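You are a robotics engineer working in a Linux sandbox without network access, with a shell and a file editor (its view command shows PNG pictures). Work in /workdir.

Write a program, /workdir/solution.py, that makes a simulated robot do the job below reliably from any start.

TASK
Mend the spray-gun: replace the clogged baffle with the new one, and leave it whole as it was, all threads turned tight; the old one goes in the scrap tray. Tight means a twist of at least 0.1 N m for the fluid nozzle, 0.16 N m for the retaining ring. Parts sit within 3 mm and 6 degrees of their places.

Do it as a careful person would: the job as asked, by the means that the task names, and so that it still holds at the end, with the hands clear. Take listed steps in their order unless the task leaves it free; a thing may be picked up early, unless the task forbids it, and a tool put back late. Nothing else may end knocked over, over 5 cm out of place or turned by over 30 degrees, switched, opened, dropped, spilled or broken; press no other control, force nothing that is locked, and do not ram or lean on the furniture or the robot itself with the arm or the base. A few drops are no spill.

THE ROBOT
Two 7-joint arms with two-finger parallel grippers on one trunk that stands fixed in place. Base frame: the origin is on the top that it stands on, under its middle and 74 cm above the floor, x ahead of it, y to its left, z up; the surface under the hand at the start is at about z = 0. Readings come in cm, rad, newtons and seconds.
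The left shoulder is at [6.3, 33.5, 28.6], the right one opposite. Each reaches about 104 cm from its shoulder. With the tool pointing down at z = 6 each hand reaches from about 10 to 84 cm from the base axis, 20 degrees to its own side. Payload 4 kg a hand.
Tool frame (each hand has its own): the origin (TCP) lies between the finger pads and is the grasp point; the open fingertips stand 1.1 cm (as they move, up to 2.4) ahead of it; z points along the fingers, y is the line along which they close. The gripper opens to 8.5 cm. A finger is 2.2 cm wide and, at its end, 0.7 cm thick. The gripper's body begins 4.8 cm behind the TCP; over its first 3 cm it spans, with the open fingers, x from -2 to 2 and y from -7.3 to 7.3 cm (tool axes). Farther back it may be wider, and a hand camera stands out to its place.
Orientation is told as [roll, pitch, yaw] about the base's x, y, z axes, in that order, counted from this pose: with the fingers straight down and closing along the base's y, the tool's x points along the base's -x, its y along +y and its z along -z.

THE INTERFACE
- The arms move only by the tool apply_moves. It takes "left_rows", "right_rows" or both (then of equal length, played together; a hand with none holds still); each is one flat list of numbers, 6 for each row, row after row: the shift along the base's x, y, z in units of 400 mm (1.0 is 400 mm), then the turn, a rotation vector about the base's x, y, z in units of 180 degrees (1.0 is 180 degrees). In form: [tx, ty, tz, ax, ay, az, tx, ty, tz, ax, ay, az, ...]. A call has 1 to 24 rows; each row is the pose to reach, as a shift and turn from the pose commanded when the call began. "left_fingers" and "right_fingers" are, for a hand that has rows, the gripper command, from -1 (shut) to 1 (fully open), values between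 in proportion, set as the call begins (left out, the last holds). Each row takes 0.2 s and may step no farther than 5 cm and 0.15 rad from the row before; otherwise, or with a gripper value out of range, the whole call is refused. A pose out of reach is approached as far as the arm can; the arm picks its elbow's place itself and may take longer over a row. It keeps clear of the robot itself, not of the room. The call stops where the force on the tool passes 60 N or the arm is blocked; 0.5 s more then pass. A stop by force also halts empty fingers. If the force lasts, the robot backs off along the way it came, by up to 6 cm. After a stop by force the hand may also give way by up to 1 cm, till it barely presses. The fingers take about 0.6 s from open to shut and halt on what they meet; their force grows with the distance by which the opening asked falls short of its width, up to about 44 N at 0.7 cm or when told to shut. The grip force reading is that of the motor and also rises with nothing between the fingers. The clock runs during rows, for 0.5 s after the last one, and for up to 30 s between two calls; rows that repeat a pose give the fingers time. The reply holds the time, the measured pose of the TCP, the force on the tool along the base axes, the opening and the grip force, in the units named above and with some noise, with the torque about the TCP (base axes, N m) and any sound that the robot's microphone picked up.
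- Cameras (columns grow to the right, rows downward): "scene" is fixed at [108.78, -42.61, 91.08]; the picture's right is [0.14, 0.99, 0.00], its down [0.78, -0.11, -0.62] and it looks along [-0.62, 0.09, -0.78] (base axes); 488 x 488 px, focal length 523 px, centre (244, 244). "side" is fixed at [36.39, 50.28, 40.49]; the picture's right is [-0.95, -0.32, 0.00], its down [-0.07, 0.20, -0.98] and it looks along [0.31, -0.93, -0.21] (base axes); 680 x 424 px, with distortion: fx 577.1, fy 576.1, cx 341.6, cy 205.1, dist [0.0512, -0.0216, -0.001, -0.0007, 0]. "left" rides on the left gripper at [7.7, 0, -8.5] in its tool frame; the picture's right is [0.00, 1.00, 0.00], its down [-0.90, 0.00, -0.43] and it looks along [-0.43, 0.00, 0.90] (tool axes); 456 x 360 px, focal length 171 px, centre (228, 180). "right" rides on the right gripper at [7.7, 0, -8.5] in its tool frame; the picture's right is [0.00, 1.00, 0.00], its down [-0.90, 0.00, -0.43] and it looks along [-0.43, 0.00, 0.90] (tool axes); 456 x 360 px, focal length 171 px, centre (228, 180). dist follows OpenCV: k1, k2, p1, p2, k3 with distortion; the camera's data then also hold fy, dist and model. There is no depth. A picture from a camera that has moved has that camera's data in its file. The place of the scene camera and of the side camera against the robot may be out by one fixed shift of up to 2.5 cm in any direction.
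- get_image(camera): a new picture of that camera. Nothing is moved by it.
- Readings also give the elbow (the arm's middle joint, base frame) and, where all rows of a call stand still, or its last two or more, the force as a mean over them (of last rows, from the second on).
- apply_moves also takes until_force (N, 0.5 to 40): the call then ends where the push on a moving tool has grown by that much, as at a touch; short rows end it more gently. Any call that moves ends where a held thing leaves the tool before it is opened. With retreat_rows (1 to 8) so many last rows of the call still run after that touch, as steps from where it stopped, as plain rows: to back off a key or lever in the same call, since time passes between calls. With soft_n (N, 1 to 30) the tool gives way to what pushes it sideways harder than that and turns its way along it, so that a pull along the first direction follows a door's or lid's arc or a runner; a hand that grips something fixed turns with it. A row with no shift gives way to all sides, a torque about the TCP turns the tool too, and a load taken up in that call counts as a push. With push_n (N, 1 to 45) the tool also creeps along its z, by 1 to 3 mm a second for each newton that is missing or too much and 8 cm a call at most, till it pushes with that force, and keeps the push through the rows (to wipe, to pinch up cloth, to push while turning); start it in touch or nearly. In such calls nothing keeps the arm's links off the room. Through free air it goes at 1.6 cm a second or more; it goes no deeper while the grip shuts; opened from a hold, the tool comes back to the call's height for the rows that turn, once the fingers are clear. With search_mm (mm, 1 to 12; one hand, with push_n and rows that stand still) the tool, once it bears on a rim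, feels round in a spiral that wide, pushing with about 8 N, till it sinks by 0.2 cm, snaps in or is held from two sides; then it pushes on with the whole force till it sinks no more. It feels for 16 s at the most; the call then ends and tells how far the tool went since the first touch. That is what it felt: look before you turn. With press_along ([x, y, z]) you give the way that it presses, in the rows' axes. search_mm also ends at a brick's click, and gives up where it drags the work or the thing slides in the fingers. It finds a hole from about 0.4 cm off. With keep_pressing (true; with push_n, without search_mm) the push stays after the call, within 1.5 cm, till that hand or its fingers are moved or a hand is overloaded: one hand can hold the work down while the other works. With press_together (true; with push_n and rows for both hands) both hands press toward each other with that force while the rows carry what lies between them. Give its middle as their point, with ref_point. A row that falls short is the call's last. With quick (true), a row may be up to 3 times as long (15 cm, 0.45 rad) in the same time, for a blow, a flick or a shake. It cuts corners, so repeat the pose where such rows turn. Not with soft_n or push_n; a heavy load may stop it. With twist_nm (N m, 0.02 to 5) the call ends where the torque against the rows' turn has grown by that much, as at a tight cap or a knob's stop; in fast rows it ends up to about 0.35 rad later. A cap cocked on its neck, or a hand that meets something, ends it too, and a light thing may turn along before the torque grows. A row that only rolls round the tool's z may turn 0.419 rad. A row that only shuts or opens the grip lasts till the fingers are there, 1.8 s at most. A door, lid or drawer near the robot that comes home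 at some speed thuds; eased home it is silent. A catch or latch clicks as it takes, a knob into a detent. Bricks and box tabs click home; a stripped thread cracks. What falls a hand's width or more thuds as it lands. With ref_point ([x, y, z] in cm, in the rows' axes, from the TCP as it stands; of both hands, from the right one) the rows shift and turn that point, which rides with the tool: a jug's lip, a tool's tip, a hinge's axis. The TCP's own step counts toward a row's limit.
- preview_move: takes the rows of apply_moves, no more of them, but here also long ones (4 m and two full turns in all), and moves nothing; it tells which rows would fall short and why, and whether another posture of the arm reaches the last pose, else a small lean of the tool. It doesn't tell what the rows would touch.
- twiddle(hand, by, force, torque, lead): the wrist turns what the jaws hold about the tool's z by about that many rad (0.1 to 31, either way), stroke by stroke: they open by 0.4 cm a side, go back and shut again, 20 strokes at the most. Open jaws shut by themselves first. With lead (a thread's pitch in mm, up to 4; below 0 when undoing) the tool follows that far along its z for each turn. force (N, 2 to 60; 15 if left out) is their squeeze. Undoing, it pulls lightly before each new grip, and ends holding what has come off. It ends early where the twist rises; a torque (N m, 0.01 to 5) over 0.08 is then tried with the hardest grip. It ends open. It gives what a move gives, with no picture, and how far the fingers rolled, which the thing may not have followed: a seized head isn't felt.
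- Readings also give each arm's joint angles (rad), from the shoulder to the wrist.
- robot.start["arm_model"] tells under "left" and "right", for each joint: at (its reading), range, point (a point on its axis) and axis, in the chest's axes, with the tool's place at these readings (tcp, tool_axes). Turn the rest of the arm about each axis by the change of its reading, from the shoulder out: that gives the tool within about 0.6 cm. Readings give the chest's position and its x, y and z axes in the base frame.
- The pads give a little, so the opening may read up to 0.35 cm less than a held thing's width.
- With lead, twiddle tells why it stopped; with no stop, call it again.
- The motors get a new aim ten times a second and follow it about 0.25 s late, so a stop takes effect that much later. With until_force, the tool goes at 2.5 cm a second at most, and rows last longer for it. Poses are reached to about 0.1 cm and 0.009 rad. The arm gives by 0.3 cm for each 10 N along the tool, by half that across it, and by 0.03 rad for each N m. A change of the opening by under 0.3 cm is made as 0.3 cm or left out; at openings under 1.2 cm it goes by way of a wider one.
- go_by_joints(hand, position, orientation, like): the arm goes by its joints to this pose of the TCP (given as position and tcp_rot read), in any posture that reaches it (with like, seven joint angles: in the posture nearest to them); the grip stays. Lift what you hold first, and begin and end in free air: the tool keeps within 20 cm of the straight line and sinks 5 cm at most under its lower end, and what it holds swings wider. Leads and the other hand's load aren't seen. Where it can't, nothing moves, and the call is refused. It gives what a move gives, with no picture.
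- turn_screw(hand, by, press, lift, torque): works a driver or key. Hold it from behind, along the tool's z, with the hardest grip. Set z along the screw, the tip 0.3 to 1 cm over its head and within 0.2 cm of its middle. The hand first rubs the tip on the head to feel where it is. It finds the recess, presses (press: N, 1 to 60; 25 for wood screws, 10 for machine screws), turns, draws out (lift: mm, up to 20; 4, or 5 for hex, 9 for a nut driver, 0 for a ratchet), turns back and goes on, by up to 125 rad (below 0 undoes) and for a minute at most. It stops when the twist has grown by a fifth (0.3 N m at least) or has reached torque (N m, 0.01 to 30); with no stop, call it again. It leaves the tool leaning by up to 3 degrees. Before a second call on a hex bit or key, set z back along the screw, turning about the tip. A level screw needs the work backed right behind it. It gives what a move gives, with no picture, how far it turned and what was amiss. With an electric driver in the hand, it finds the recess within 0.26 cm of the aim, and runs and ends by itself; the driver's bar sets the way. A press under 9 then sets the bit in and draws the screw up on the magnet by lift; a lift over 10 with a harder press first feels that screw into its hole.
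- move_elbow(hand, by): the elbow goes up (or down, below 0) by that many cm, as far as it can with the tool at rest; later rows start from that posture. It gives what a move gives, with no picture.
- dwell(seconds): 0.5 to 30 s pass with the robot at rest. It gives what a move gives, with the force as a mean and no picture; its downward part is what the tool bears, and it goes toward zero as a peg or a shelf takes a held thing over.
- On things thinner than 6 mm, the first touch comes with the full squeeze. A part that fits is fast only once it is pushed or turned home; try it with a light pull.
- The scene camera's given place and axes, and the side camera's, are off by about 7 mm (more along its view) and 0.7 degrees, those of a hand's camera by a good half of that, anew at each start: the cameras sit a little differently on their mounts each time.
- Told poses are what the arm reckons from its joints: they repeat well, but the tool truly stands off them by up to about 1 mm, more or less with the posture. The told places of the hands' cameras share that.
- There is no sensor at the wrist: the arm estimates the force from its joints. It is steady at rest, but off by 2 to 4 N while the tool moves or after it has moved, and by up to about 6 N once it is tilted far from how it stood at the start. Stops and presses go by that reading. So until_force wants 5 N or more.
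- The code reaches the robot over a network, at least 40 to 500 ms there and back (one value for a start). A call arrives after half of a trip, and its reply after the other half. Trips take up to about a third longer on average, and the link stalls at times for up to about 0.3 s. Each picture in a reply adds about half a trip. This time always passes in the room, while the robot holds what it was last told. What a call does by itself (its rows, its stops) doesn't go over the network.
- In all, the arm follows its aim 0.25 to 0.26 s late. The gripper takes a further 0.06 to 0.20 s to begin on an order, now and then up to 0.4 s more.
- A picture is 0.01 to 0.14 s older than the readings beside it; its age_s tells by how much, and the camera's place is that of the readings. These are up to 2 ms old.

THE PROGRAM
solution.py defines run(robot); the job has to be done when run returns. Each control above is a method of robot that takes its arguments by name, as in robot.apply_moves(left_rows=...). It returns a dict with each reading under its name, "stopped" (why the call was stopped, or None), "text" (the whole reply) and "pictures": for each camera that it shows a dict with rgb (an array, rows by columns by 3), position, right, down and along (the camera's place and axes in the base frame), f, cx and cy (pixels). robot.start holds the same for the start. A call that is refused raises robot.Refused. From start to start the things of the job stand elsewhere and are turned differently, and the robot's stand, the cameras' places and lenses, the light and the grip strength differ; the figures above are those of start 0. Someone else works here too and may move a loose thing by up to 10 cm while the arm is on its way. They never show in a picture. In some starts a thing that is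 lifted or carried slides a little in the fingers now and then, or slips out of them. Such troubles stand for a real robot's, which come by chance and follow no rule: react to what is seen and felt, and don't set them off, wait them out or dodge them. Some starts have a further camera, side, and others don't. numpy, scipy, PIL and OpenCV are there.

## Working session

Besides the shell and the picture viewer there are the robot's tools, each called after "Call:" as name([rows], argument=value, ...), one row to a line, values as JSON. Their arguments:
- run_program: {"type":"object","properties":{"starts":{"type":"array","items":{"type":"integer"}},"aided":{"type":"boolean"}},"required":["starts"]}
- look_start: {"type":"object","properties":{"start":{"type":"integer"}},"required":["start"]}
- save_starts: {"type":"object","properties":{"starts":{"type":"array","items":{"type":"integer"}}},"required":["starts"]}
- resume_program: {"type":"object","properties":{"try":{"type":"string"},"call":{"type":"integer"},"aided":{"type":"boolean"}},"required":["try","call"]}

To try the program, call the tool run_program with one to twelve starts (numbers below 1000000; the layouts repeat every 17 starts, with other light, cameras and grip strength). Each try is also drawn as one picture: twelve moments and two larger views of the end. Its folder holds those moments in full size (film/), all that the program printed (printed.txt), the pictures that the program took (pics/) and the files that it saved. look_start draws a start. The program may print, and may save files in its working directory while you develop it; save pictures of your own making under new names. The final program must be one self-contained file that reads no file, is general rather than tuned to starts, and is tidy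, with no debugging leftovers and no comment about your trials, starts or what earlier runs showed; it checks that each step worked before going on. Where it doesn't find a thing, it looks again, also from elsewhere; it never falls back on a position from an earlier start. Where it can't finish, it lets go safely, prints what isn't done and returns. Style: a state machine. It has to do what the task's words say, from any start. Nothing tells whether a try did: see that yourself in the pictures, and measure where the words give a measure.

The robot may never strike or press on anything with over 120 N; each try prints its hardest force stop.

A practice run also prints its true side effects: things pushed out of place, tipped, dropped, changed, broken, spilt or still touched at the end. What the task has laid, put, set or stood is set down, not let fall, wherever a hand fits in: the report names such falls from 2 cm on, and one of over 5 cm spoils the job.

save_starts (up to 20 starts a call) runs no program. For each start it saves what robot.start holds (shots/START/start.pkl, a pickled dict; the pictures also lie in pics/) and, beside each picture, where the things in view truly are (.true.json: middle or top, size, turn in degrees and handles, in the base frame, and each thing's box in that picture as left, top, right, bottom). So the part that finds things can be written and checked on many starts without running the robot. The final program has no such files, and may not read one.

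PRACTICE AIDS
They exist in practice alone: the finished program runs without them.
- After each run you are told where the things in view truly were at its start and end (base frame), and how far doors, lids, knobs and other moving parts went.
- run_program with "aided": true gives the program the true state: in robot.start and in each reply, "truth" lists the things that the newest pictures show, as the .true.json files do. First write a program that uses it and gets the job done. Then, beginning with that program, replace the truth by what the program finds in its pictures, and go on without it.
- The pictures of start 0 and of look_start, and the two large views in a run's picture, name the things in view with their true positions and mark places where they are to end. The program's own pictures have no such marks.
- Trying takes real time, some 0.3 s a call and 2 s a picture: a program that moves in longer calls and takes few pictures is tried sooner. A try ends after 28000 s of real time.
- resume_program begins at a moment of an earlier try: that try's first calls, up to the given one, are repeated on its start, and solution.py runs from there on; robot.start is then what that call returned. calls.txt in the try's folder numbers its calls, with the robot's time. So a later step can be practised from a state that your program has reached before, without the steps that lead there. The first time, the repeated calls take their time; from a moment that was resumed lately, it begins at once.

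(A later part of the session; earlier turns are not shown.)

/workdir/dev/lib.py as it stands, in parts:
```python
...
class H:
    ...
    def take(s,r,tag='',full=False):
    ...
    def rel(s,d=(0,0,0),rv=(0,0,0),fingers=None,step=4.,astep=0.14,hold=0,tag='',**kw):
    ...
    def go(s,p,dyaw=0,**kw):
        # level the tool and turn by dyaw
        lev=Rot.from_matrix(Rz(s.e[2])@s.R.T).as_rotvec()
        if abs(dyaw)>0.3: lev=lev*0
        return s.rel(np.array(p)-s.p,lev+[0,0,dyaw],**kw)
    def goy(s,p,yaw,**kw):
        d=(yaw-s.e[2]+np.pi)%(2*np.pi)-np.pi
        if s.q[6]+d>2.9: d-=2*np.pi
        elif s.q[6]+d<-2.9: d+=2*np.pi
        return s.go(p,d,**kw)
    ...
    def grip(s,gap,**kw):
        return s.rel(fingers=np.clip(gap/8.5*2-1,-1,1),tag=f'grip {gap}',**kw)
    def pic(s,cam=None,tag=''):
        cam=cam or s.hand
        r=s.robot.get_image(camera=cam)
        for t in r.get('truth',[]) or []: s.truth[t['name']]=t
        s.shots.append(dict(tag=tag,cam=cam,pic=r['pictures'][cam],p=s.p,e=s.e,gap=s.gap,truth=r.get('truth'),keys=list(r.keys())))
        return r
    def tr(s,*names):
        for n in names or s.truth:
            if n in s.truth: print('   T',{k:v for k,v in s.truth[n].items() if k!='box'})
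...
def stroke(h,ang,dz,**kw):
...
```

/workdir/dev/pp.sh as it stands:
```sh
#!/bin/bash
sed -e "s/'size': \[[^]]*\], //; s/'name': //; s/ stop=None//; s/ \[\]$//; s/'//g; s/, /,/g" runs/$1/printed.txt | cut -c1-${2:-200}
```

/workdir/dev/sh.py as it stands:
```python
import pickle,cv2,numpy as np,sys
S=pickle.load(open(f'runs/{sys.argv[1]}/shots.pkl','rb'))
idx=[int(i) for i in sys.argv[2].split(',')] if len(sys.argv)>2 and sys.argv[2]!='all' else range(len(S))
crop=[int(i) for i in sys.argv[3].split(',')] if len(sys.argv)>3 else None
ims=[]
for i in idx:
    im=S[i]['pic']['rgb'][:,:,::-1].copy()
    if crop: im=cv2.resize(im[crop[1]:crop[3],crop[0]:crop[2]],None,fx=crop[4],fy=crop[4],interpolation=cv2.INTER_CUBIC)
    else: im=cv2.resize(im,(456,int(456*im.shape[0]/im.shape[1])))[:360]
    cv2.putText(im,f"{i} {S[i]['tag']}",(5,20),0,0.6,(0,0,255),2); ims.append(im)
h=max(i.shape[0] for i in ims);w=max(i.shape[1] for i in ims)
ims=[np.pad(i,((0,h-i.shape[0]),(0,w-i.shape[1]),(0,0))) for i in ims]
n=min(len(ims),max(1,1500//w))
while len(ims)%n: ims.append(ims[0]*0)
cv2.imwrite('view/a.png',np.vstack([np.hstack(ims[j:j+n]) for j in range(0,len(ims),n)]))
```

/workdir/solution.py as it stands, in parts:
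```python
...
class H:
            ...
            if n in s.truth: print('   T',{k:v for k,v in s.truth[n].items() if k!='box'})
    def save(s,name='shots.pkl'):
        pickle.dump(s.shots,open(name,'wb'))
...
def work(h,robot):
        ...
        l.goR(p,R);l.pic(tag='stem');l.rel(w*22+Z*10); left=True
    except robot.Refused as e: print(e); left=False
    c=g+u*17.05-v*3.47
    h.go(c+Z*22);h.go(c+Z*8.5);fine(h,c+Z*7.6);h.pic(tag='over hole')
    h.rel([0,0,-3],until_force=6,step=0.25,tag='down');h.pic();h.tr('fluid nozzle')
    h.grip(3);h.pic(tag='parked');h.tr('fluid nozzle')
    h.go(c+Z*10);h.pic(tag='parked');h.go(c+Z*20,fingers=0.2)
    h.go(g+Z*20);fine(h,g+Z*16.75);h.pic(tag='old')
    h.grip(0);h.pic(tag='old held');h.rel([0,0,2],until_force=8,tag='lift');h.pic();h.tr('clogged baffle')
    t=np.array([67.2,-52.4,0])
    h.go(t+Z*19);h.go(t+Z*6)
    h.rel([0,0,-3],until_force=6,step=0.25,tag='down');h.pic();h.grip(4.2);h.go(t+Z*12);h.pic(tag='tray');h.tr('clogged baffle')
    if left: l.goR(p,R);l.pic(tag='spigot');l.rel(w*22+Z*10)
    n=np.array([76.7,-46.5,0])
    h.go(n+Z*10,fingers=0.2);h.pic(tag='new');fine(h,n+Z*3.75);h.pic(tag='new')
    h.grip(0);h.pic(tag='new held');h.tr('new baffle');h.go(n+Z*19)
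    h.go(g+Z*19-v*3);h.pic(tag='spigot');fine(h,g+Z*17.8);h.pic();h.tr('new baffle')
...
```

View /workdir/view/b.png

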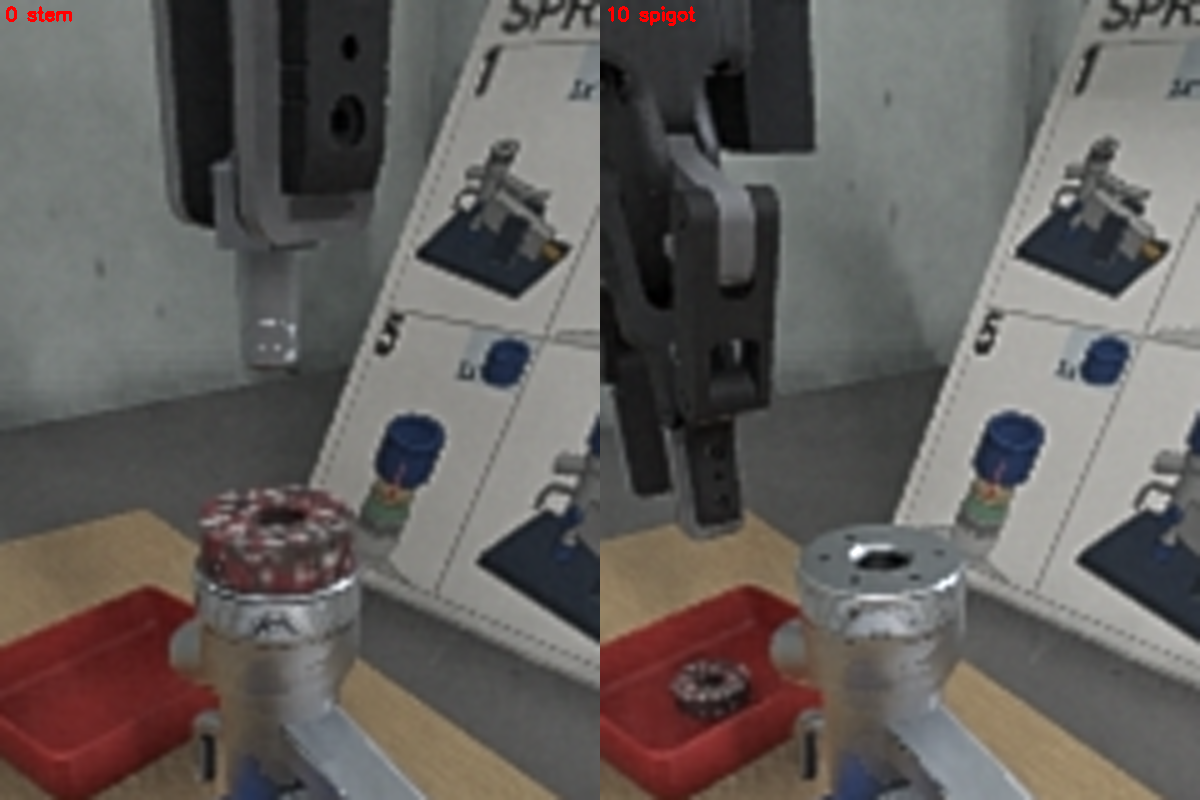

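View /workdir/view/a.png

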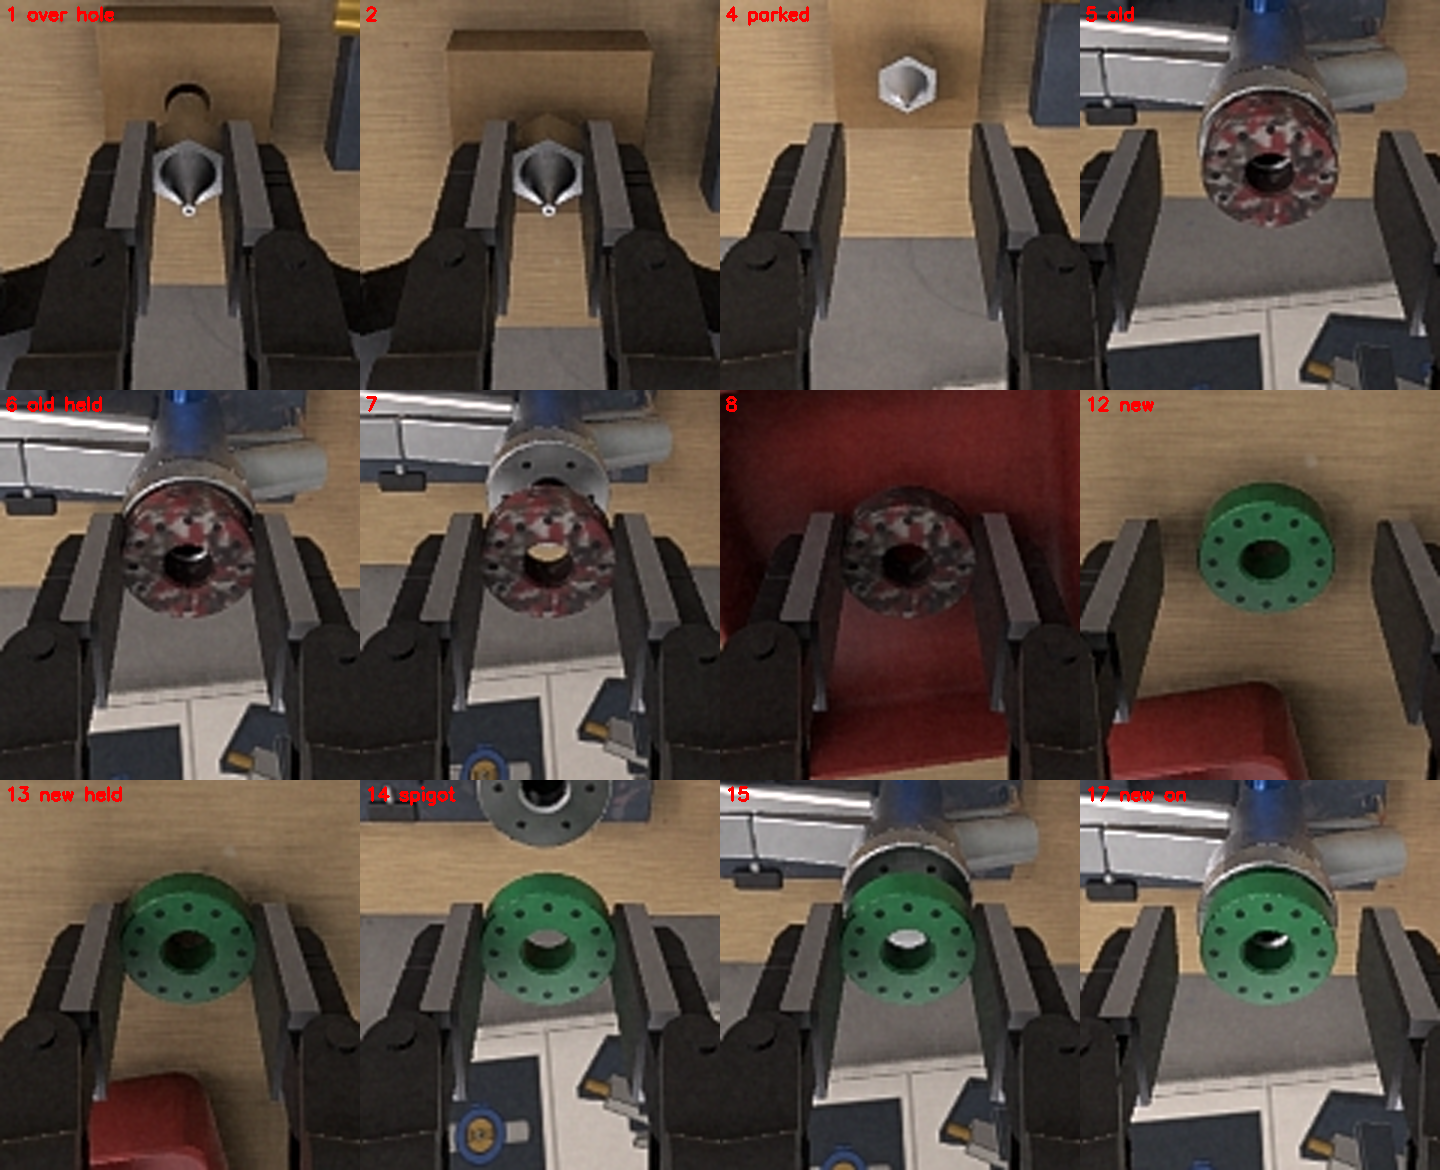

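```bash
cd /workdir; python3 dev/sh.py 005_start0 0,1,2,3,6,7
```

```text
(no output)
```

View /workdir/view/a.png

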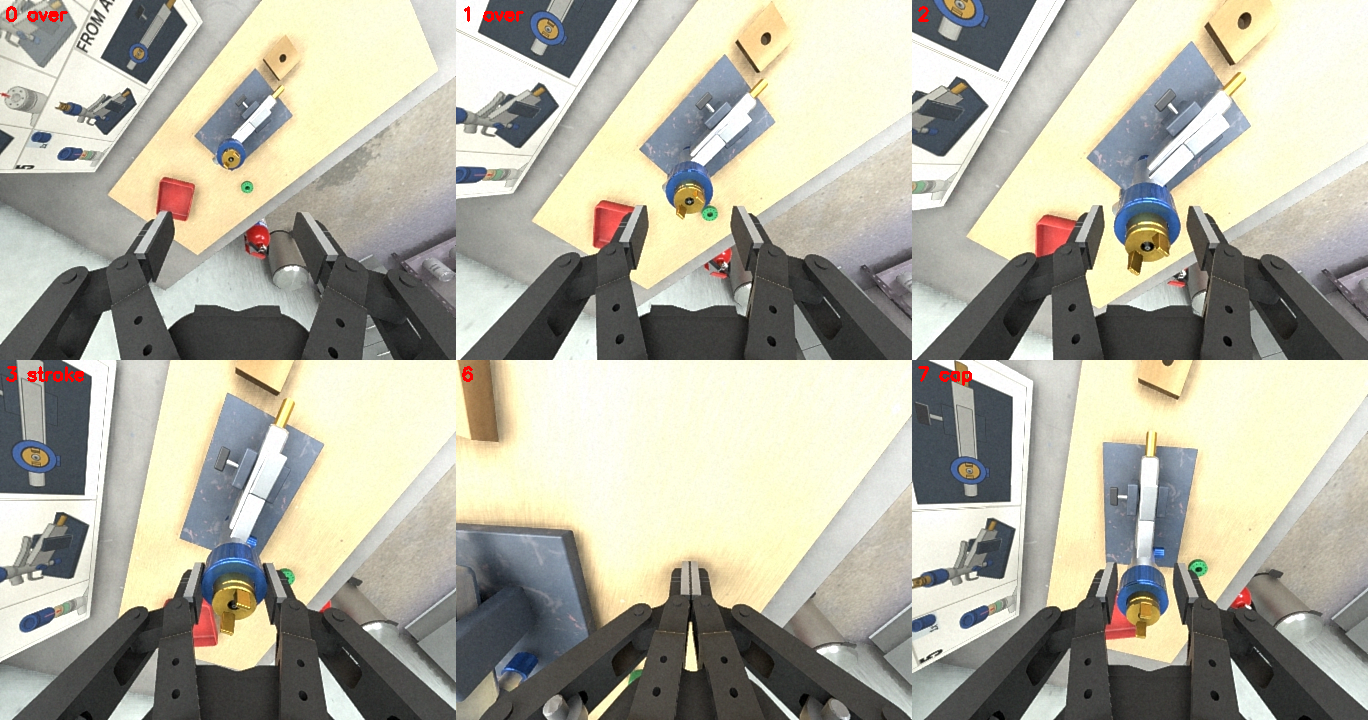

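```bash
cd /workdir; cat > dev/e6.py <<'E'
def work(h,robot):
    g=np.array(h.truth['retaining ring']['centre']); g[2]=0
    mode=int(round(h.truth['new baffle']['yaw']))
    h.goy(g+[0,0,32],45*D,tag='above');h.pic(tag='over')
    for y in (45,135,225,315):
        h.goy(g+[0,0,21.5],h.e[2]); 
        if y>45: stroke(h,90*D,0)
        h.pic(tag='cal')
    stroke(h,-180*D,0)
    h.go(g+[0,0,16.0],fingers=0.4);h.go(g+[0,0,16.0]);h.pic()
    def loosen(a):
        h.grip(0);stroke(h,a*D,0.125*a/360);h.tr('retaining ring','air cap')
    if mode==16:
        for tq in (0.22,0.35):
            loosen(90)
            h.take(robot.twiddle(hand='right',by=3,lead=1.25,force=25,torque=tq),'twiddle');h.tr('retaining ring','air cap')
    elif mode==-102:
        for tq in (0.25,0.5,0.8,1.3):
            h.take(robot.twiddle(hand='right',by=1,lead=1.25,force=40,torque=tq),'twiddle');h.tr('retaining ring','air cap','clamped spray gun')
    elif mode==-156:
        loosen(30)
        for i in range(20):
            r=stroke(h,-2.5*D,0);h.tr('retaining ring')
            if abs(r['right_moment'][2])>0.6: break
        h.tr('air cap')
    else:
        for tq in (0.15,0.3):
            loosen(60)
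            h.rel(rv=[0,0,-90*D],astep=0.07,twist_nm=tq,tag='twist');h.tr('retaining ring','air cap')
        h.grip(5.5);h.go(g+Z*19.7);stroke(h,90*D,0);h.go(g+Z*18.7);h.grip(0)
        for i in range(3):
            stroke(h,-5*D,0);h.tr('retaining ring','air cap')
    h.pic()
E
cat dev/lib.py dev/e6.py > solution.py
```

```text
(no output)
```

Call:
run_program(starts=[2,3,4,6], aided=true)

```text
start 2: the program ran to its end; ended at 55 s after 24 calls; force stops 0; side effects: none; picture: runs/007_start2/film.png
truly, at the start (base frame, cm): new baffle middle [66.1, -33.9, 1.7], turned 16.0 degrees; air cap middle [54.1, -37.1, 16.8], turned 135.0 degrees; retaining ring middle [54.1, -37.1, 14.7], turned 135.0 degrees; gun scrap top [67.9, -57.2, 1.6], turned 135.0 degrees; leaflet middle [39.3, -61.3, 13.3], turned 140.0 degrees; clamped spray gun middle [51.2, -34.2, 7.7], turned 135.0 degrees
truly, at the end (base frame, cm): new baffle middle [66.1, -33.9, 1.7], turned 16.0 degrees; air cap middle [54.1, -37.1, 16.8], turned 135.0 degrees; fluid nozzle middle [54.1, -37.1, 15.4], turned 135.0 degrees; retaining ring middle [54.1, -37.1, 14.7], turned 135.0 degrees; gun scrap top [67.9, -57.2, 1.6], turned 135.0 degrees; clamped spray gun middle [51.2, -34.2, 7.7], turned 135.0 degrees; spray gun work board middle [55.5, -33.6, 1.3], turned 135.0 degrees; scrap tray middle [67.9, -57.2, 2.5], turned 135.0 degrees; leaflet middle [39.3, -61.3, 13.3], turned 140.0 degrees
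, 0.8] M=[-0.21, -0.18, -0.02] gap=6.01 gf=0.1 q7=-0.435 stop=None []
[] t=17.5 p=[54.09, -37.09, 16.06] e=[0.0, 0.005, 2.351] F=[-0.5, 0.4, 0.3] M=[-0.15, -0.2, -0.12] gap=6.01 gf=0.1 q7=-0.438 stop=None []
[grip 0] t=19.2 p=[54.11, -37.08, 16.08] e=[0.0, 0.007, 2.351] F=[-0.6, 0.5, 0.4] M=[-0.15, -0.22, -0.13] gap=4.4 gf=43.5 q7=-0.438 stop=None []
[stroke] t=20.9 p=[54.11, -37.08, 16.11] e=[0.002, 0.004, -2.355] F=[-1.1, 0.8, 0.0] M=[-0.22, 0.0, -0.13] gap=4.4 gf=43.9 q7=0.456 stop=None []
   T {'name': 'retaining ring', 'centre': [54.1, -37.1, 14.7], 'size': [4.4, 4.4, 2.6], 'yaw': -135.0, 'tilt': 0, 'foot_top_z': [13.5, 16.0]}
   T {'name': 'air cap', 'centre': [54.1, -37.1, 16.8], 'size': [3.2, 3.2, 3.3], 'yaw': 135.0, 'tilt': 0, 'foot_top_z': [15.2, 18.5]}
[twiddle] t=35.4 p=[54.11, -37.09, 16.09] e=[0.0, 0.003, 2.503] F=[-1.0, 0.5, 0.6] M=[-0.06, -0.04, -0.13] gap=6.49 gf=0.0 q7=-0.731 stop=the twist at the wrist rose to the torque asked for ['fingers rolled: 1.222', 'strokes: 3', 'stopped: the twist at the wrist rose to the torque asked for']
   T {'name': 'retaining ring', 'centre': [54.1, -37.1, 14.7], 'size': [4.4, 4.4, 2.6], 'yaw': 142.0, 'tilt': 0, 'foot_top_z': [13.4, 16.0]}
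   T {'name': 'air cap', 'centre': [54.1, -37.1, 16.8], 'size': [3.2, 3.2, 3.3], 'yaw': 135.0, 'tilt': 0, 'foot_top_z': [15.2, 18.5]}
[grip 0] t=36.9 p=[54.12, -37.09, 16.1] e=[0.0, 0.003, 2.503] F=[-0.8, 0.6, 0.6] M=[-0.05, 0.01, -0.15] gap=4.4 gf=43.4 q7=-0.731 stop=None []
[stroke] t=38.6 p=[54.09, -37.08, 16.17] e=[0.003, 0.003, -2.21] F=[-2.7, 2.4, 0.1] M=[-0.09, -0.11, 0.08] gap=4.4 gf=44.0 q7=0.176 stop=None []
   T {'name': 'retaining ring', 'centre': [54.1, -37.1, 14.7], 'size': [4.4, 4.4, 2.6], 'yaw': -128.0, 'tilt': 0, 'foot_top_z': [13.5, 16.0]}
   T {'name': 'air cap', 'centre': [54.1, -37.1, 16.8], 'size': [3.2, 3.2, 3.3], 'yaw': 135.0, 'tilt': 0, 'foot_top_z': [15.2, 18.5]}
[twiddle] t=54.5 p=[54.1, -37.08, 16.13] e=[-0.002, 0.002, -2.978] F=[-0.9, 0.0, 0.5] M=[-0.02, -0.1, 0.02] gap=6.51 gf=0.1 q7=-0.433 stop=the twist at the wrist rose to the torque asked for ['fingers rolled: 1.606', 'strokes: 3', 'stopped: the twist at the wrist rose to the torque asked for']
   T {'name': 'retaining ring', 'centre': [54.1, -37.1, 14.7], 'size': [4.4, 4.4, 2.6], 'yaw': 135.0, 'tilt': 0, 'foot_top_z': [13.4, 16.0]}
   T {'name': 'air cap', 'centre': [54.1, -37.1, 16.8], 'size': [3.2, 3.2, 3.3], 'yaw': 135.0, 'tilt': 0, 'foot_top_z': [15.2, 18.5]}
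real 69.97355318069458

start 3: the program ran to its end; ended at 81 s after 23 calls; force stops 0; side effects: none; picture: runs/007_start3/film.png
truly, at the start (base frame, cm): new baffle middle [72.6, -37.0, 1.7], turned -102.0 degrees; air cap middle [54.1, -37.1, 16.8], turned 135.0 degrees; retaining ring middle [54.1, -37.1, 14.7], turned 135.0 degrees; gun scrap top [72.4, -53.1, 1.6], turned 67.0 degrees; leaflet middle [32.8, -53.9, 13.3], turned 136.0 degrees
truly, at the end (base frame, cm): new baffle middle [72.6, -37.0, 1.7], turned -102.0 degrees; air cap middle [54.1, -37.1, 16.8], turned 135.0 degrees; fluid nozzle middle [54.1, -37.1, 15.4], turned 135.0 degrees; retaining ring middle [54.1, -37.1, 14.7], turned 135.0 degrees; gun scrap top [72.4, -53.1, 1.6], turned 67.0 degrees; clamped spray gun middle [51.2, -34.2, 7.7], turned 135.0 degrees; spray gun work board middle [55.5, -33.6, 1.3], turned 135.0 degrees; leaflet middle [32.8, -53.9, 13.3], turned 136.0 degrees; scrap tray middle [72.4, -53.1, 2.5], turned 67.0 degrees
se to the torque asked for']
   T {'name': 'retaining ring', 'centre': [54.1, -37.1, 14.7], 'size': [4.4, 4.4, 2.6], 'yaw': 138.0, 'tilt': 0, 'foot_top_z': [13.4, 16.0]}
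   T {'name': 'air cap', 'centre': [54.1, -37.1, 16.8], 'size': [3.2, 3.2, 3.3], 'yaw': 135.0, 'tilt': 0, 'foot_top_z': [15.2, 18.5]}
   T {'name': 'clamped spray gun', 'centre': [51.2, -34.2, 7.7], 'size': [19.2, 12.0, 13.0], 'yaw': 135.0, 'tilt': 0, 'foot_top_z': [1.2, 14.2]}
[twiddle] t=50.4 p=[54.07, -37.01, 16.04] e=[0.002, 0.008, 2.147] F=[1.4, 1.4, -1.0] M=[-0.14, 0.27, -0.06] gap=6.55 gf=0.1 q7=-0.476 stop=the twist at the wrist rose to the torque asked for ['fingers rolled: 0.035', 'strokes: 2', 'stopped: the twist at the wrist rose to the torque asked for']
   T {'name': 'retaining ring', 'centre': [54.1, -37.1, 14.7], 'size': [4.4, 4.4, 2.6], 'yaw': 136.0, 'tilt': 0, 'foot_top_z': [13.4, 16.0]}
   T {'name': 'air cap', 'centre': [54.1, -37.1, 16.8], 'size': [3.2, 3.2, 3.3], 'yaw': 135.0, 'tilt': 0, 'foot_top_z': [15.2, 18.5]}
   T {'name': 'clamped spray gun', 'centre': [51.2, -34.2, 7.7], 'size': [19.2, 12.0, 13.0], 'yaw': 135.0, 'tilt': 0, 'foot_top_z': [1.2, 14.2]}
[twiddle] t=64.7 p=[54.0, -36.91, 16.07] e=[0.004, 0.012, 1.733] F=[2.8, 1.4, -0.4] M=[-0.17, 0.51, 0.08] gap=6.44 gf=0.0 q7=-0.846 stop=the twist at the wrist rose to the torque asked for ['fingers rolled: 0.367', 'strokes: 2', 'stopped: the twist at the wrist rose to the torque asked for']
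   T {'name': 'retaining ring', 'centre': [54.1, -37.1, 14.7], 'size': [4.4, 4.4, 2.6], 'yaw': 135.0, 'tilt': 0, 'foot_top_z': [13.4, 16.0]}
   T {'name': 'air cap', 'centre': [54.1, -37.1, 16.8], 'size': [3.2, 3.2, 3.3], 'yaw': 135.0, 'tilt': 0, 'foot_top_z': [15.2, 18.5]}
   T {'name': 'clamped spray gun', 'centre': [51.2, -34.2, 7.7], 'size': [19.2, 12.0, 13.0], 'yaw': 135.0, 'tilt': 0, 'foot_top_z': [1.2, 14.2]}
[twiddle] t=80.2 p=[54.08, -36.81, 16.16] e=[0.0, 0.011, 1.517] F=[1.0, 1.1, -1.0] M=[-0.17, 0.25, -0.04] gap=6.48 gf=0.1 q7=-1.18 stop=None ['fingers rolled: 0.995', 'strokes: 1']
   T {'name': 'retaining ring', 'centre': [54.1, -37.1, 14.7], 'size': [4.4, 4.4, 2.6], 'yaw': 135.0, 'tilt': 0, 'foot_top_z': [13.4, 16.0]}
   T {'name': 'air cap', 'centre': [54.1, -37.1, 16.8], 'size': [3.2, 3.2, 3.3], 'yaw': 135.0, 'tilt': 0, 'foot_top_z': [15.2, 18.5]}
   T {'name': 'clamped spray gun', 'centre': [51.2, -34.2, 7.7], 'size': [19.2, 12.0, 13.0], 'yaw': 135.0, 'tilt': 0, 'foot_top_z': [1.2, 14.2]}
real 98.0152416229248

start 4: the program ran to its end; ended at 34 s after 37 calls; force stops 0; side effects: gun ring is still touched; picture: runs/007_start4/film.png
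truly, at the start (base frame, cm): new baffle middle [64.4, -45.4, 1.7], turned -156.0 degrees; air cap middle [54.1, -37.1, 16.8], turned 135.0 degrees; retaining ring middle [54.1, -37.1, 14.7], turned 135.0 degrees; gun scrap top [74.1, -51.0, 1.6], turned -143.0 degrees; leaflet middle [36.7, -55.7, 13.3], turned 132.0 degrees; clamped spray gun middle [51.2, -34.2, 7.7], turned 135.0 degrees
truly, at the end (base frame, cm): new baffle middle [64.4, -45.4, 1.7], turned -156.0 degrees; air cap middle [54.1, -37.1, 16.8], turned 135.0 degrees; retaining ring middle [54.1, -37.1, 14.7], turned 135.0 degrees; gun scrap top [74.1, -51.0, 1.6], turned -143.0 degrees; clamped spray gun middle [51.2, -34.2, 7.7], turned 135.0 degrees; spray gun work board middle [55.5, -33.6, 1.3], turned 135.0 degrees; leaflet middle [36.7, -55.7, 13.3], turned 132.0 degrees; scrap tray middle [74.1, -51.0, 2.5], turned -143.0 degrees
2.6], 'yaw': 143.0, 'tilt': 0, 'foot_top_z': [13.4, 16.0]}
[stroke] t=28.6 p=[54.11, -37.02, 16.01] e=[-0.005, 0.004, 2.452] F=[2.1, 0.1, 1.9] M=[0.3, -0.18, 0.22] gap=4.4 gf=41.7 q7=-0.499 stop=None []
   T {'name': 'retaining ring', 'centre': [54.1, -37.1, 14.7], 'size': [4.4, 4.4, 2.6], 'yaw': 141.0, 'tilt': 0, 'foot_top_z': [13.4, 16.0]}
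[stroke] t=29.4 p=[54.11, -37.02, 16.0] e=[-0.007, 0.004, 2.412] F=[2.6, 0.1, 1.9] M=[0.26, -0.16, 0.19] gap=4.4 gf=41.3 q7=-0.534 stop=None []
   T {'name': 'retaining ring', 'centre': [54.1, -37.1, 14.7], 'size': [4.4, 4.4, 2.6], 'yaw': 138.0, 'tilt': 0, 'foot_top_z': [13.4, 16.0]}
[stroke] t=30.1 p=[54.11, -37.02, 16.0] e=[-0.005, 0.004, 2.363] F=[1.2, -1.2, 2.0] M=[0.15, -0.1, 0.25] gap=4.4 gf=41.6 q7=-0.578 stop=None []
   T {'name': 'retaining ring', 'centre': [54.1, -37.1, 14.7], 'size': [4.4, 4.4, 2.6], 'yaw': 136.0, 'tilt': 0, 'foot_top_z': [13.4, 16.0]}
[stroke] t=30.9 p=[54.09, -37.01, 16.0] e=[-0.005, 0.004, 2.33] F=[0.1, 1.2, 0.7] M=[-0.03, 0.17, 0.59] gap=4.4 gf=41.9 q7=-0.607 stop=None []
   T {'name': 'retaining ring', 'centre': [54.1, -37.1, 14.7], 'size': [4.4, 4.4, 2.6], 'yaw': 135.0, 'tilt': 0, 'foot_top_z': [13.4, 16.0]}
[stroke] t=31.7 p=[54.14, -37.06, 16.0] e=[-0.003, 0.006, 2.283] F=[2.7, 0.2, -1.0] M=[-0.04, 0.2, 0.56] gap=4.4 gf=41.4 q7=-0.649 stop=None []
   T {'name': 'retaining ring', 'centre': [54.1, -37.1, 14.7], 'size': [4.4, 4.4, 2.6], 'yaw': 135.0, 'tilt': 0, 'foot_top_z': [13.4, 16.0]}
[stroke] t=32.4 p=[54.14, -37.06, 16.0] e=[-0.002, 0.005, 2.236] F=[1.3, -0.2, -1.4] M=[-0.09, 0.19, 0.3] gap=4.37 gf=40.6 q7=-0.691 stop=None []
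   T {'name': 'retaining ring', 'centre': [54.1, -37.1, 14.7], 'size': [4.4, 4.4, 2.6], 'yaw': 135.0, 'tilt': 0, 'foot_top_z': [13.4, 16.0]}
[stroke] t=33.2 p=[54.13, -37.11, 16.0] e=[-0.002, 0.005, 2.199] F=[1.1, -1.7, -1.9] M=[-0.08, 0.14, 0.6] gap=4.37 gf=39.8 q7=-0.723 stop=None []
   T {'name': 'retaining ring', 'centre': [54.1, -37.1, 14.7], 'size': [4.4, 4.4, 2.6], 'yaw': 135.0, 'tilt': 0, 'foot_top_z': [13.4, 16.0]}
[stroke] t=34.0 p=[54.12, -37.09, 16.0] e=[0.0, 0.007, 2.166] F=[-0.6, -1.9, -1.5] M=[-0.08, -0.04, 1.03] gap=4.31 gf=39.4 q7=-0.754 stop=None []
   T {'name': 'retaining ring', 'centre': [54.1, -37.1, 14.7], 'size': [4.4, 4.4, 2.6], 'yaw': 135.0, 'tilt': 0, 'foot_top_z': [13.4, 16.0]}
   T {'name': 'air cap', 'centre': [54.1, -37.1, 16.8], 'size': [3.2, 3.2, 3.3], 'yaw': 135.0, 'tilt': 0, 'foot_top_z': [15.2, 18.5]}
real 49.3463077545166

start 6: the program ran to its end; ended at 38 s after 32 calls; force stops 0; side effects: gun air cap is still touched; picture: runs/007_start6/film.png
truly, at the start (base frame, cm): new baffle middle [64.9, -44.5, 1.7], turned 109.0 degrees; air cap middle [54.1, -37.1, 16.8], turned 135.0 degrees; retaining ring middle [54.1, -37.1, 14.7], turned 135.0 degrees; gun scrap top [75.0, -51.1, 1.6], turned -57.0 degrees; leaflet middle [34.6, -54.1, 13.3], turned 130.0 degrees; clamped spray gun middle [51.2, -34.2, 7.7], turned 135.0 degrees; spray gun work board middle [55.5, -33.6, 1.3], turned 135.0 degrees
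truly, at the end (base frame, cm): new baffle middle [64.9, -44.5, 1.7], turned 109.0 degrees; air cap middle [54.1, -37.2, 16.8], turned 120.0 degrees; fluid nozzle middle [54.1, -37.1, 15.4], turned 135.0 degrees; retaining ring middle [54.1, -37.1, 14.7], turned 140.0 degrees; gun scrap top [75.0, -51.1, 1.6], turned -57.0 degrees; clamped spray gun middle [51.2, -34.2, 7.7], turned 135.0 degrees; spray gun work board middle [55.5, -33.6, 1.3], turned 135.0 degrees; leaflet middle [34.6, -54.1, 13.3], turned 130.0 degrees; scrap tray middle [75.0, -51.1, 2.5], turned -57.0 degrees
op=stopped in row 20 (right hand): the torque grew by the amount asked; the commanded pose is now the measured one ['stopped in row 20 (right hand): the torque grew by the amount asked; the commanded pose is now the measured one']
   T {'name': 'retaining ring', 'centre': [54.1, -37.1, 14.7], 'size': [4.4, 4.4, 2.6], 'yaw': 140.0, 'tilt': 0, 'foot_top_z': [13.4, 16.0]}
   T {'name': 'air cap', 'centre': [54.1, -37.1, 16.8], 'size': [3.2, 3.2, 3.3], 'yaw': 135.0, 'tilt': 0, 'foot_top_z': [15.2, 18.5]}
[grip 5.5] t=30.6 p=[54.04, -37.03, 16.02] e=[-0.002, 0.0, 2.443] F=[1.7, -0.6, 1.2] M=[0.24, 0.27, 0.17] gap=5.47 gf=0.1 q7=-0.913 stop=None []
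[] t=31.3 p=[54.04, -37.07, 19.71] e=[-0.003, 0.002, 2.442] F=[2.6, -0.6, 0.9] M=[0.15, 0.31, 0.0] gap=5.47 gf=0.0 q7=-0.881 stop=None []
[stroke] t=33.4 p=[54.07, -37.09, 19.71] e=[-0.001, 0.003, -2.273] F=[3.0, -0.5, 1.1] M=[0.07, 0.46, 0.01] gap=5.47 gf=0.0 q7=0.29 stop=None []
[] t=34.2 p=[54.08, -37.05, 18.67] e=[0.004, -0.004, -2.266] F=[3.3, -1.1, -0.5] M=[0.1, 0.44, 0.11] gap=5.47 gf=0.1 q7=0.283 stop=None []
[grip 0] t=35.8 p=[54.08, -37.09, 18.66] e=[0.002, -0.003, -2.269] F=[1.9, -1.4, 1.9] M=[0.14, 0.33, 0.09] gap=2.69 gf=34.9 q7=0.283 stop=None []
[stroke] t=36.6 p=[54.1, -37.1, 18.66] e=[0.002, -0.003, -2.36] F=[1.9, -0.9, -0.1] M=[0.19, 0.29, -0.03] gap=2.69 gf=35.4 q7=0.206 stop=None []
   T {'name': 'retaining ring', 'centre': [54.1, -37.1, 14.7], 'size': [4.4, 4.4, 2.6], 'yaw': 140.0, 'tilt': 0, 'foot_top_z': [13.4, 16.0]}
   T {'name': 'air cap', 'centre': [54.2, -37.2, 16.8], 'size': [3.2, 3.2, 3.3], 'yaw': 130.0, 'tilt': 0, 'foot_top_z': [15.2, 18.5]}
[stroke] t=37.4 p=[54.09, -37.1, 18.66] e=[0.0, -0.003, -2.445] F=[1.3, -0.3, 0.8] M=[0.06, 0.16, 0.08] gap=2.69 gf=35.8 q7=0.134 stop=None []
   T {'name': 'retaining ring', 'centre': [54.1, -37.1, 14.7], 'size': [4.4, 4.4, 2.6], 'yaw': 140.0, 'tilt': 0, 'foot_top_z': [13.4, 16.0]}
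   T {'name': 'air cap', 'centre': [54.1, -37.1, 16.8], 'size': [3.2, 3.2, 3.3], 'yaw': 125.0, 'tilt': 0, 'foot_top_z': [15.2, 18.5]}
[stroke] t=38.1 p=[54.09, -37.1, 18.67] e=[0.002, -0.004, -2.531] F=[2.9, -1.4, 0.9] M=[0.23, 0.44, 0.02] gap=2.69 gf=35.1 q7=0.063 stop=None []
   T {'name': 'retaining ring', 'centre': [54.1, -37.1, 14.7], 'size': [4.4, 4.4, 2.6], 'yaw': 140.0, 'tilt': 0, 'foot_top_z': [13.4, 16.0]}
   T {'name': 'air cap', 'centre': [54.1, -37.2, 16.8], 'size': [3.2, 3.2, 3.3], 'yaw': 120.0, 'tilt': 0, 'foot_top_z': [15.2, 18.5]}
real 51.954588174819946
```

```bash
cd /workdir; dev/pp.sh 007_start4 | tail -46 | sed 's/p=\[[^]]*\]//; s/centre.*yaw/yaw/; s/,tilt.*//; s/gap.*//' | paste - - | head -12
```

```text
[stroke] t=10.4  e=[-0.003,0.002,-2.353] F=[-0.6,-1.7,-0.5] M=[0.12,-0.04,0.02] 	[] t=11.3  e=[0.005,0.0,-2.356] F=[-0.4,-1.9,-0.7] M=[0.15,0.07,0.17] 
[stroke] t=13.3  e=[0.003,0.0,-0.782] F=[1.2,1.3,0.2] M=[-0.29,0.04,0.12] 	[stroke] t=16.2  e=[-0.005,-0.005,2.353] F=[0.5,-0.2,0.2] M=[-0.12,-0.05,0.01] 
[] t=17.2  e=[0.009,0.0,2.355] F=[1.4,-1.2,-2.0] M=[0.12,0.21,0.11] 	[] t=18.0  e=[0.0,0.002,2.354] F=[0.8,-0.5,-1.5] M=[0.17,0.14,0.0] 
[grip 0] t=19.8  e=[-0.004,0.002,2.356] F=[3.1,1.3,-2.2] M=[-0.03,0.17,0.03] 	[stroke] t=20.7  e=[-0.005,0.002,2.875] F=[1.9,3.3,-1.3] M=[-0.43,0.0,0.05] 
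   T {retaining ring,yaw: 165.0	   T {air cap,yaw: 135.0
[stroke] t=21.5  e=[-0.005,0.002,2.838] F=[1.7,2.1,-0.3] M=[-0.26,0.06,0.2] 	   T {retaining ring,yaw: 163.0
[stroke] t=22.3  e=[-0.005,0.002,2.796] F=[2.9,2.7,-0.5] M=[-0.31,0.06,0.14] 	   T {retaining ring,yaw: 160.0
[stroke] t=23.1  e=[-0.005,0.002,2.756] F=[3.6,2.2,-0.1] M=[-0.16,0.13,0.17] 	   T {retaining ring,yaw: 158.0
[stroke] t=23.8  e=[-0.005,0.001,2.709] F=[3.0,2.3,-0.4] M=[-0.15,0.18,0.2] 	   T {retaining ring,yaw: 155.0
[stroke] t=24.6  e=[-0.003,0.002,2.67] F=[2.3,2.3,-0.6] M=[-0.05,0.06,0.12] 	   T {retaining ring,yaw: 153.0
[stroke] t=25.4  e=[-0.004,0.002,2.627] F=[3.8,2.4,-0.9] M=[-0.22,0.18,0.13] 	   T {retaining ring,yaw: 151.0
[stroke] t=26.2  e=[-0.003,0.001,2.581] F=[4.1,2.1,-0.7] M=[-0.23,0.38,0.27] 	   T {retaining ring,yaw: 148.0
```

```bash
cd /workdir; mkdir -p src; cat > src/arm0.py <<'E'
import numpy as np, cv2, pickle, time
from scipy.spatial.transform import Rotation
DEG = np.pi / 180
UP = np.array([0.0, 0.0, 1.0])
def turned(yaw, lean=0.0):
    return Rotation.from_euler("yz", [lean, yaw]).as_matrix()
def wrap(a, period=2 * np.pi):
    return (a + period / 2) % period - period / 2
class Lost(Exception): pass
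class Arm:
    def __init__(self, robot):
        self.robot = robot
        self.log=open('log.txt','w'); self.shots=[]; self.truth={}; self.held=None; self.n=0
        self.yaw = 0.0
        self.read(robot.start,'start')
        self.aim, self.aim_turn = self.position.copy(), self.turn.copy()
    def read(self, reply, tag=''):
        self.position = np.array(reply["right_position"])
        angles = reply["right_tcp_rot"]
        self.turn = Rotation.from_euler("xyz", angles).as_matrix()
        self.yaw += wrap(angles[2] - self.yaw)
        self.wrist = reply["right_joint angles"][6]
        self.gap = reply["right_finger_gap"]
        self.force = np.array(reply["right_contact_force"])
        self.twist = reply["right_moment"][2]
        self.stopped = reply["stopped"]
        extra=[l[:110] for l in reply['text'].split('\n') if not l.startswith(('left_','right_','chest','time_s','truth','right joints','left joints'))]
        print(f"{self.n} [{tag}] t={reply['time_s']} p={reply['right_position']} yaw={self.yaw/DEG:.1f} F={reply['right_contact_force']} Mz={self.twist} gap={self.gap} gf={reply['right_grip_force']} q7={self.wrist}",*extra,file=self.log)
        self.note(reply)
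        self.n+=1
    def note(self,reply):
        for t in reply.get('truth') or []:
            o=self.truth.get(t['name']); self.truth[t['name']]=t
            if 'centre' not in t: continue
            if t['name']==self.held:
                print('      H',t['name'],(self.turn.T@(t['centre']-self.position)).round(2),'tilt',t['tilt'],'yaw',round(wrap(t['yaw']-self.yaw/DEG,360)),t['yaw'],'z',t['foot_top_z'],file=self.log)
            elif o and (np.abs(np.array(o['centre'])-t['centre']).max()>0.15 or abs(wrap(o['yaw']-t['yaw'],360))>1.5 or abs(o['tilt']-t['tilt'])>1):
                print('      MOVED',t['name'],o['centre'],o['yaw'],'->',t['centre'],t['yaw'],'tilt',t['tilt'],file=self.log)
    def picture(self,tag='',cam='right'):
        r=self.robot.get_image(camera=cam); print(self.n,'pic',len(self.shots),tag,file=self.log); self.n+=1
        held,self.held=self.held,None
        if held: self.truth.pop(held,None) if any(t['name']==held for t in r.get('truth') or []) else None
        self.note(r); self.held=held
        self.shots.append(dict(tag=tag,cam=cam,pic=r['pictures'][cam],p=self.position,e=Rotation.from_matrix(self.turn).as_euler('xyz'),gap=self.gap,truth=dict(self.truth)))
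    def play(self, rows, tag='', **options):
        rows=np.array(rows)
        reply=self.robot.apply_moves(right_rows=(rows / ([40] * 3 + [np.pi] * 3)).ravel().tolist(), **options)
        wrist=self.wrist
        self.yaw+=reply["right_joint angles"][6]-wrist
        self.read(reply,tag)
        if self.stopped or "out of reach" in reply["text"]:
            self.aim, self.aim_turn = self.position.copy(), self.turn.copy()
        else:
            self.aim = self.aim + rows[-1, :3]
            self.aim_turn = Rotation.from_rotvec(rows[-1, 3:]).as_matrix() @ self.aim_turn
        if self.held and (self.gap<1.2 or (self.stopped and 'left the tool' in self.stopped)): raise Lost()
    def move(self, goal, yaw=None, gap=None, step=3.0, tag='move', **options):
        goal=np.array(goal,float); yaw=self.yaw if yaw is None else yaw
        if gap is not None: options['right_fingers']=gap/4.25-1
        while True:
            count=int(max(np.linalg.norm(goal-self.aim)/step, abs(yaw-self.yaw)/0.125))+1
            rows=[np.r_[(goal-self.aim)*s, Rotation.from_matrix(turned(self.yaw+(yaw-self.yaw)*s)@self.aim_turn.T).as_rotvec()] for s in np.arange(1,min(count,24)+1)/count]
            self.play(rows,tag,**options)
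            if count<=24 or self.stopped: break
        self.aim+=0.3*(self.position-self.aim)
        self.aim_turn=Rotation.from_rotvec(0.3*Rotation.from_matrix(self.turn@self.aim_turn.T).as_rotvec()).as_matrix()@self.aim_turn
    def fingers(self,gap):
        self.play([np.zeros(6)],f'fingers {gap}',right_fingers=gap/4.25-1)
    def roll(self,angle,rise=0.0,step=0.4,**options):
        count=int(abs(angle)/step)+1
        self.play([np.array([0,0,rise,0,0,angle])*s for s in np.arange(1,count+1)/count],f'roll {angle/DEG:.0f}',**options)
E
cat > dev/e7.py <<'E'
u=np.array([-.7071,.7071,0]); v=np.array([.7071,.7071,0]); Z=UP
def run(robot):
    t0=time.time()
    a=Arm(robot)
    try: work(a,robot)
    except Lost:
        print('LOST',a.held,a.n); a.held=None
        a.picture('lost');a.move([*a.position[:2],27],gap=8.5);a.picture('lost');a.picture('lost','scene')
    finally:
        pickle.dump(a.shots,open('shots.pkl','wb')); a.log.close(); print('real',time.time()-t0)
def xy(a,name):
    return np.array([*a.truth[name]['centre'][:2],0])
def unscrew(a,name,opening,pitch,turns):
    done=0
    for k in range(8):
        a.fingers(0); a.held=name
        ang=min(300,int((3.0-a.wrist)/0.9/DEG/60)*60,max(60,turns*360+60-done))
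        a.roll(ang*DEG,pitch*ang/360); done+=ang
        if done>turns*360:
            z=a.position[2]; a.picture('before pull')
            a.play([[0,0,.4,0,0,0]],'pull')
            if a.position[2]>z+0.15: return
            a.play([[0,0,-.4,0,0,0]],'back')
        a.held=None;a.fingers(opening)
        a.roll(-min(300,max(60,turns*360+60-done))*DEG)
    raise Lost()
def screw(a,name,opening,pitch,turns,limit):
    done=0
    for k in range(9):
        ang=min(300,int((3.0+a.wrist)/0.9/DEG/60)*60,turns*360-30-done)
        y=a.yaw
        a.roll(-ang*DEG,-pitch*ang/360,twist_nm=0.5); done+=(y-a.yaw)/DEG
        if done>turns*360-35 and a.wrist>-1.8: break
        a.held=None;a.fingers(opening)
        a.roll(min(300,np.ceil((turns*360+60-done)/60)*60)*DEG)
        a.fingers(0); a.held=name
    a.roll(-20*DEG,step=0.1)
    for i in range(16):
        a.roll(-3*DEG)
        if a.twist>limit: break
    a.held=None;a.fingers(opening);a.picture('tight '+name)
    print(name,'tight after',i,a.twist,a.truth[name]['yaw'])
def pick(a,name,dz,opening,yaw,high):
    a.move([*a.position[:2],high],gap=max(a.gap,0))
    for k in range(4):
        p=xy(a,name); z=a.truth[name]['foot_top_z'][0]
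        if k==0 or np.linalg.norm(p[:2]-a.position[:2])>1: a.move(p+Z*high,yaw,gap=opening); a.picture('high '+name)
        if np.linalg.norm(p-xy(a,name))>.3: continue
        a.move(p+Z*(z+dz+4.5)); a.picture('above '+name)
        if np.linalg.norm(p-xy(a,name))>.3: continue
        a.move(p+Z*(z+dz),step=1.5); a.picture('at '+name)
        if np.linalg.norm(p-xy(a,name))<.3: break
        a.move([*a.position[:2],high])
    a.fingers(0); a.held=name; a.picture('gripped '+name)
    a.move(a.position+Z*2.5,step=1); a.picture('lifted '+name)
def put(a,p,z,opening,yaw,high,hover=1.0,release=True):
    name=a.held
    if a.position[2]<high-.3: a.move([*a.position[:2],high])
    a.move(p+Z*high,yaw); a.picture('carried '+name)
    a.move(p+Z*(z+hover)); a.picture('hover '+name)
    a.move(p+Z*(z-.6),step=.25,until_force=6,tag='down'); a.picture('down '+name)
    if release: a.held=None; a.fingers(opening); a.picture('released '+name)
def work(a,robot):
    g=xy(a,'retaining ring'); Y=225*DEG
    robot.apply_moves(left_rows=[x for i in range(1,7) for x in (-.03*i,.1*i,0,0,0,0)]); a.n+=1
    a.move(g+Z*32,45*DEG);a.picture('over')
    a.move(g+Z*21.5,gap=6.2);a.picture('cal')
    for y in (135,225,315): a.move(g+Z*21.5,y*DEG);a.picture('cal')
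    a.move(g+Z*16.0,step=1.5);a.picture('cal')
    for y in (1,2,3): a.roll(-90*DEG);a.picture('cal')
    a.roll(-25*DEG)
    unscrew(a,'retaining ring',5.6,.125,3)
    g[:2]=a.position[:2]
    a.move(g+Z*22,step=1.5);a.picture('lifted retaining ring')
    put(a,g+u*8+v*12,3.8,6,Y,22)
    pick(a,'air cap',3.1,4.4,Y,23)
    put(a,g+u*18+v*10,4.3,4.4,Y,22)
    a.move([*a.position[:2],22]);a.move(g+Z*22,gap=3.2);a.picture('above fluid nozzle')
    a.roll(-180*DEG);a.picture('above fluid nozzle');a.move(g+Z*17.85,45*DEG,step=1.5);a.picture('at fluid nozzle')
    unscrew(a,'fluid nozzle',3.0,.1,4)
    a.move(g+Z*21,step=1);a.picture('lifted fluid nozzle')
    put(a,g+u*17.05-v*3.47,5.75,3.0,Y,21,hover=2.0)
    pick(a,'clogged baffle',2.55,4.8,Y,21)
    t=a.truth['gun scrap']
    put(a,np.array([*t['top'][:2],0]),4.15,4.4,Y,19)
    n=xy(a,'new baffle')-g
    y=Y if np.linalg.norm(n)>16 else np.clip((np.arctan2(n[1],n[0])+np.pi)%(2*np.pi),120*DEG,260*DEG)
    pick(a,'new baffle',2.55,4.8,y,19)
    put(a,g,16.75,4.6,Y,20)
    pick(a,'fluid nozzle',4.55,3.2,Y,20)
    put(a,g,18.25,3,285*DEG,22,hover=2.0,release=False)
    screw(a,'fluid nozzle',3.0,.1,4,.6)
    pick(a,'air cap',3.1,4.4,Y,22)
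    put(a,g,18.3,4.4,Y,23,hover=2.8)
    pick(a,'retaining ring',2.6,6.0,Y,23)
    put(a,g,16.4,5.6,320*DEG,24,hover=5.2,release=False)
    screw(a,'retaining ring',5.6,.125,3,.6)
    a.move(g+Z*23,gap=8.5);a.picture('end')
E
cat src/arm0.py dev/e7.py > solution.py
```

```text
(no output)
```

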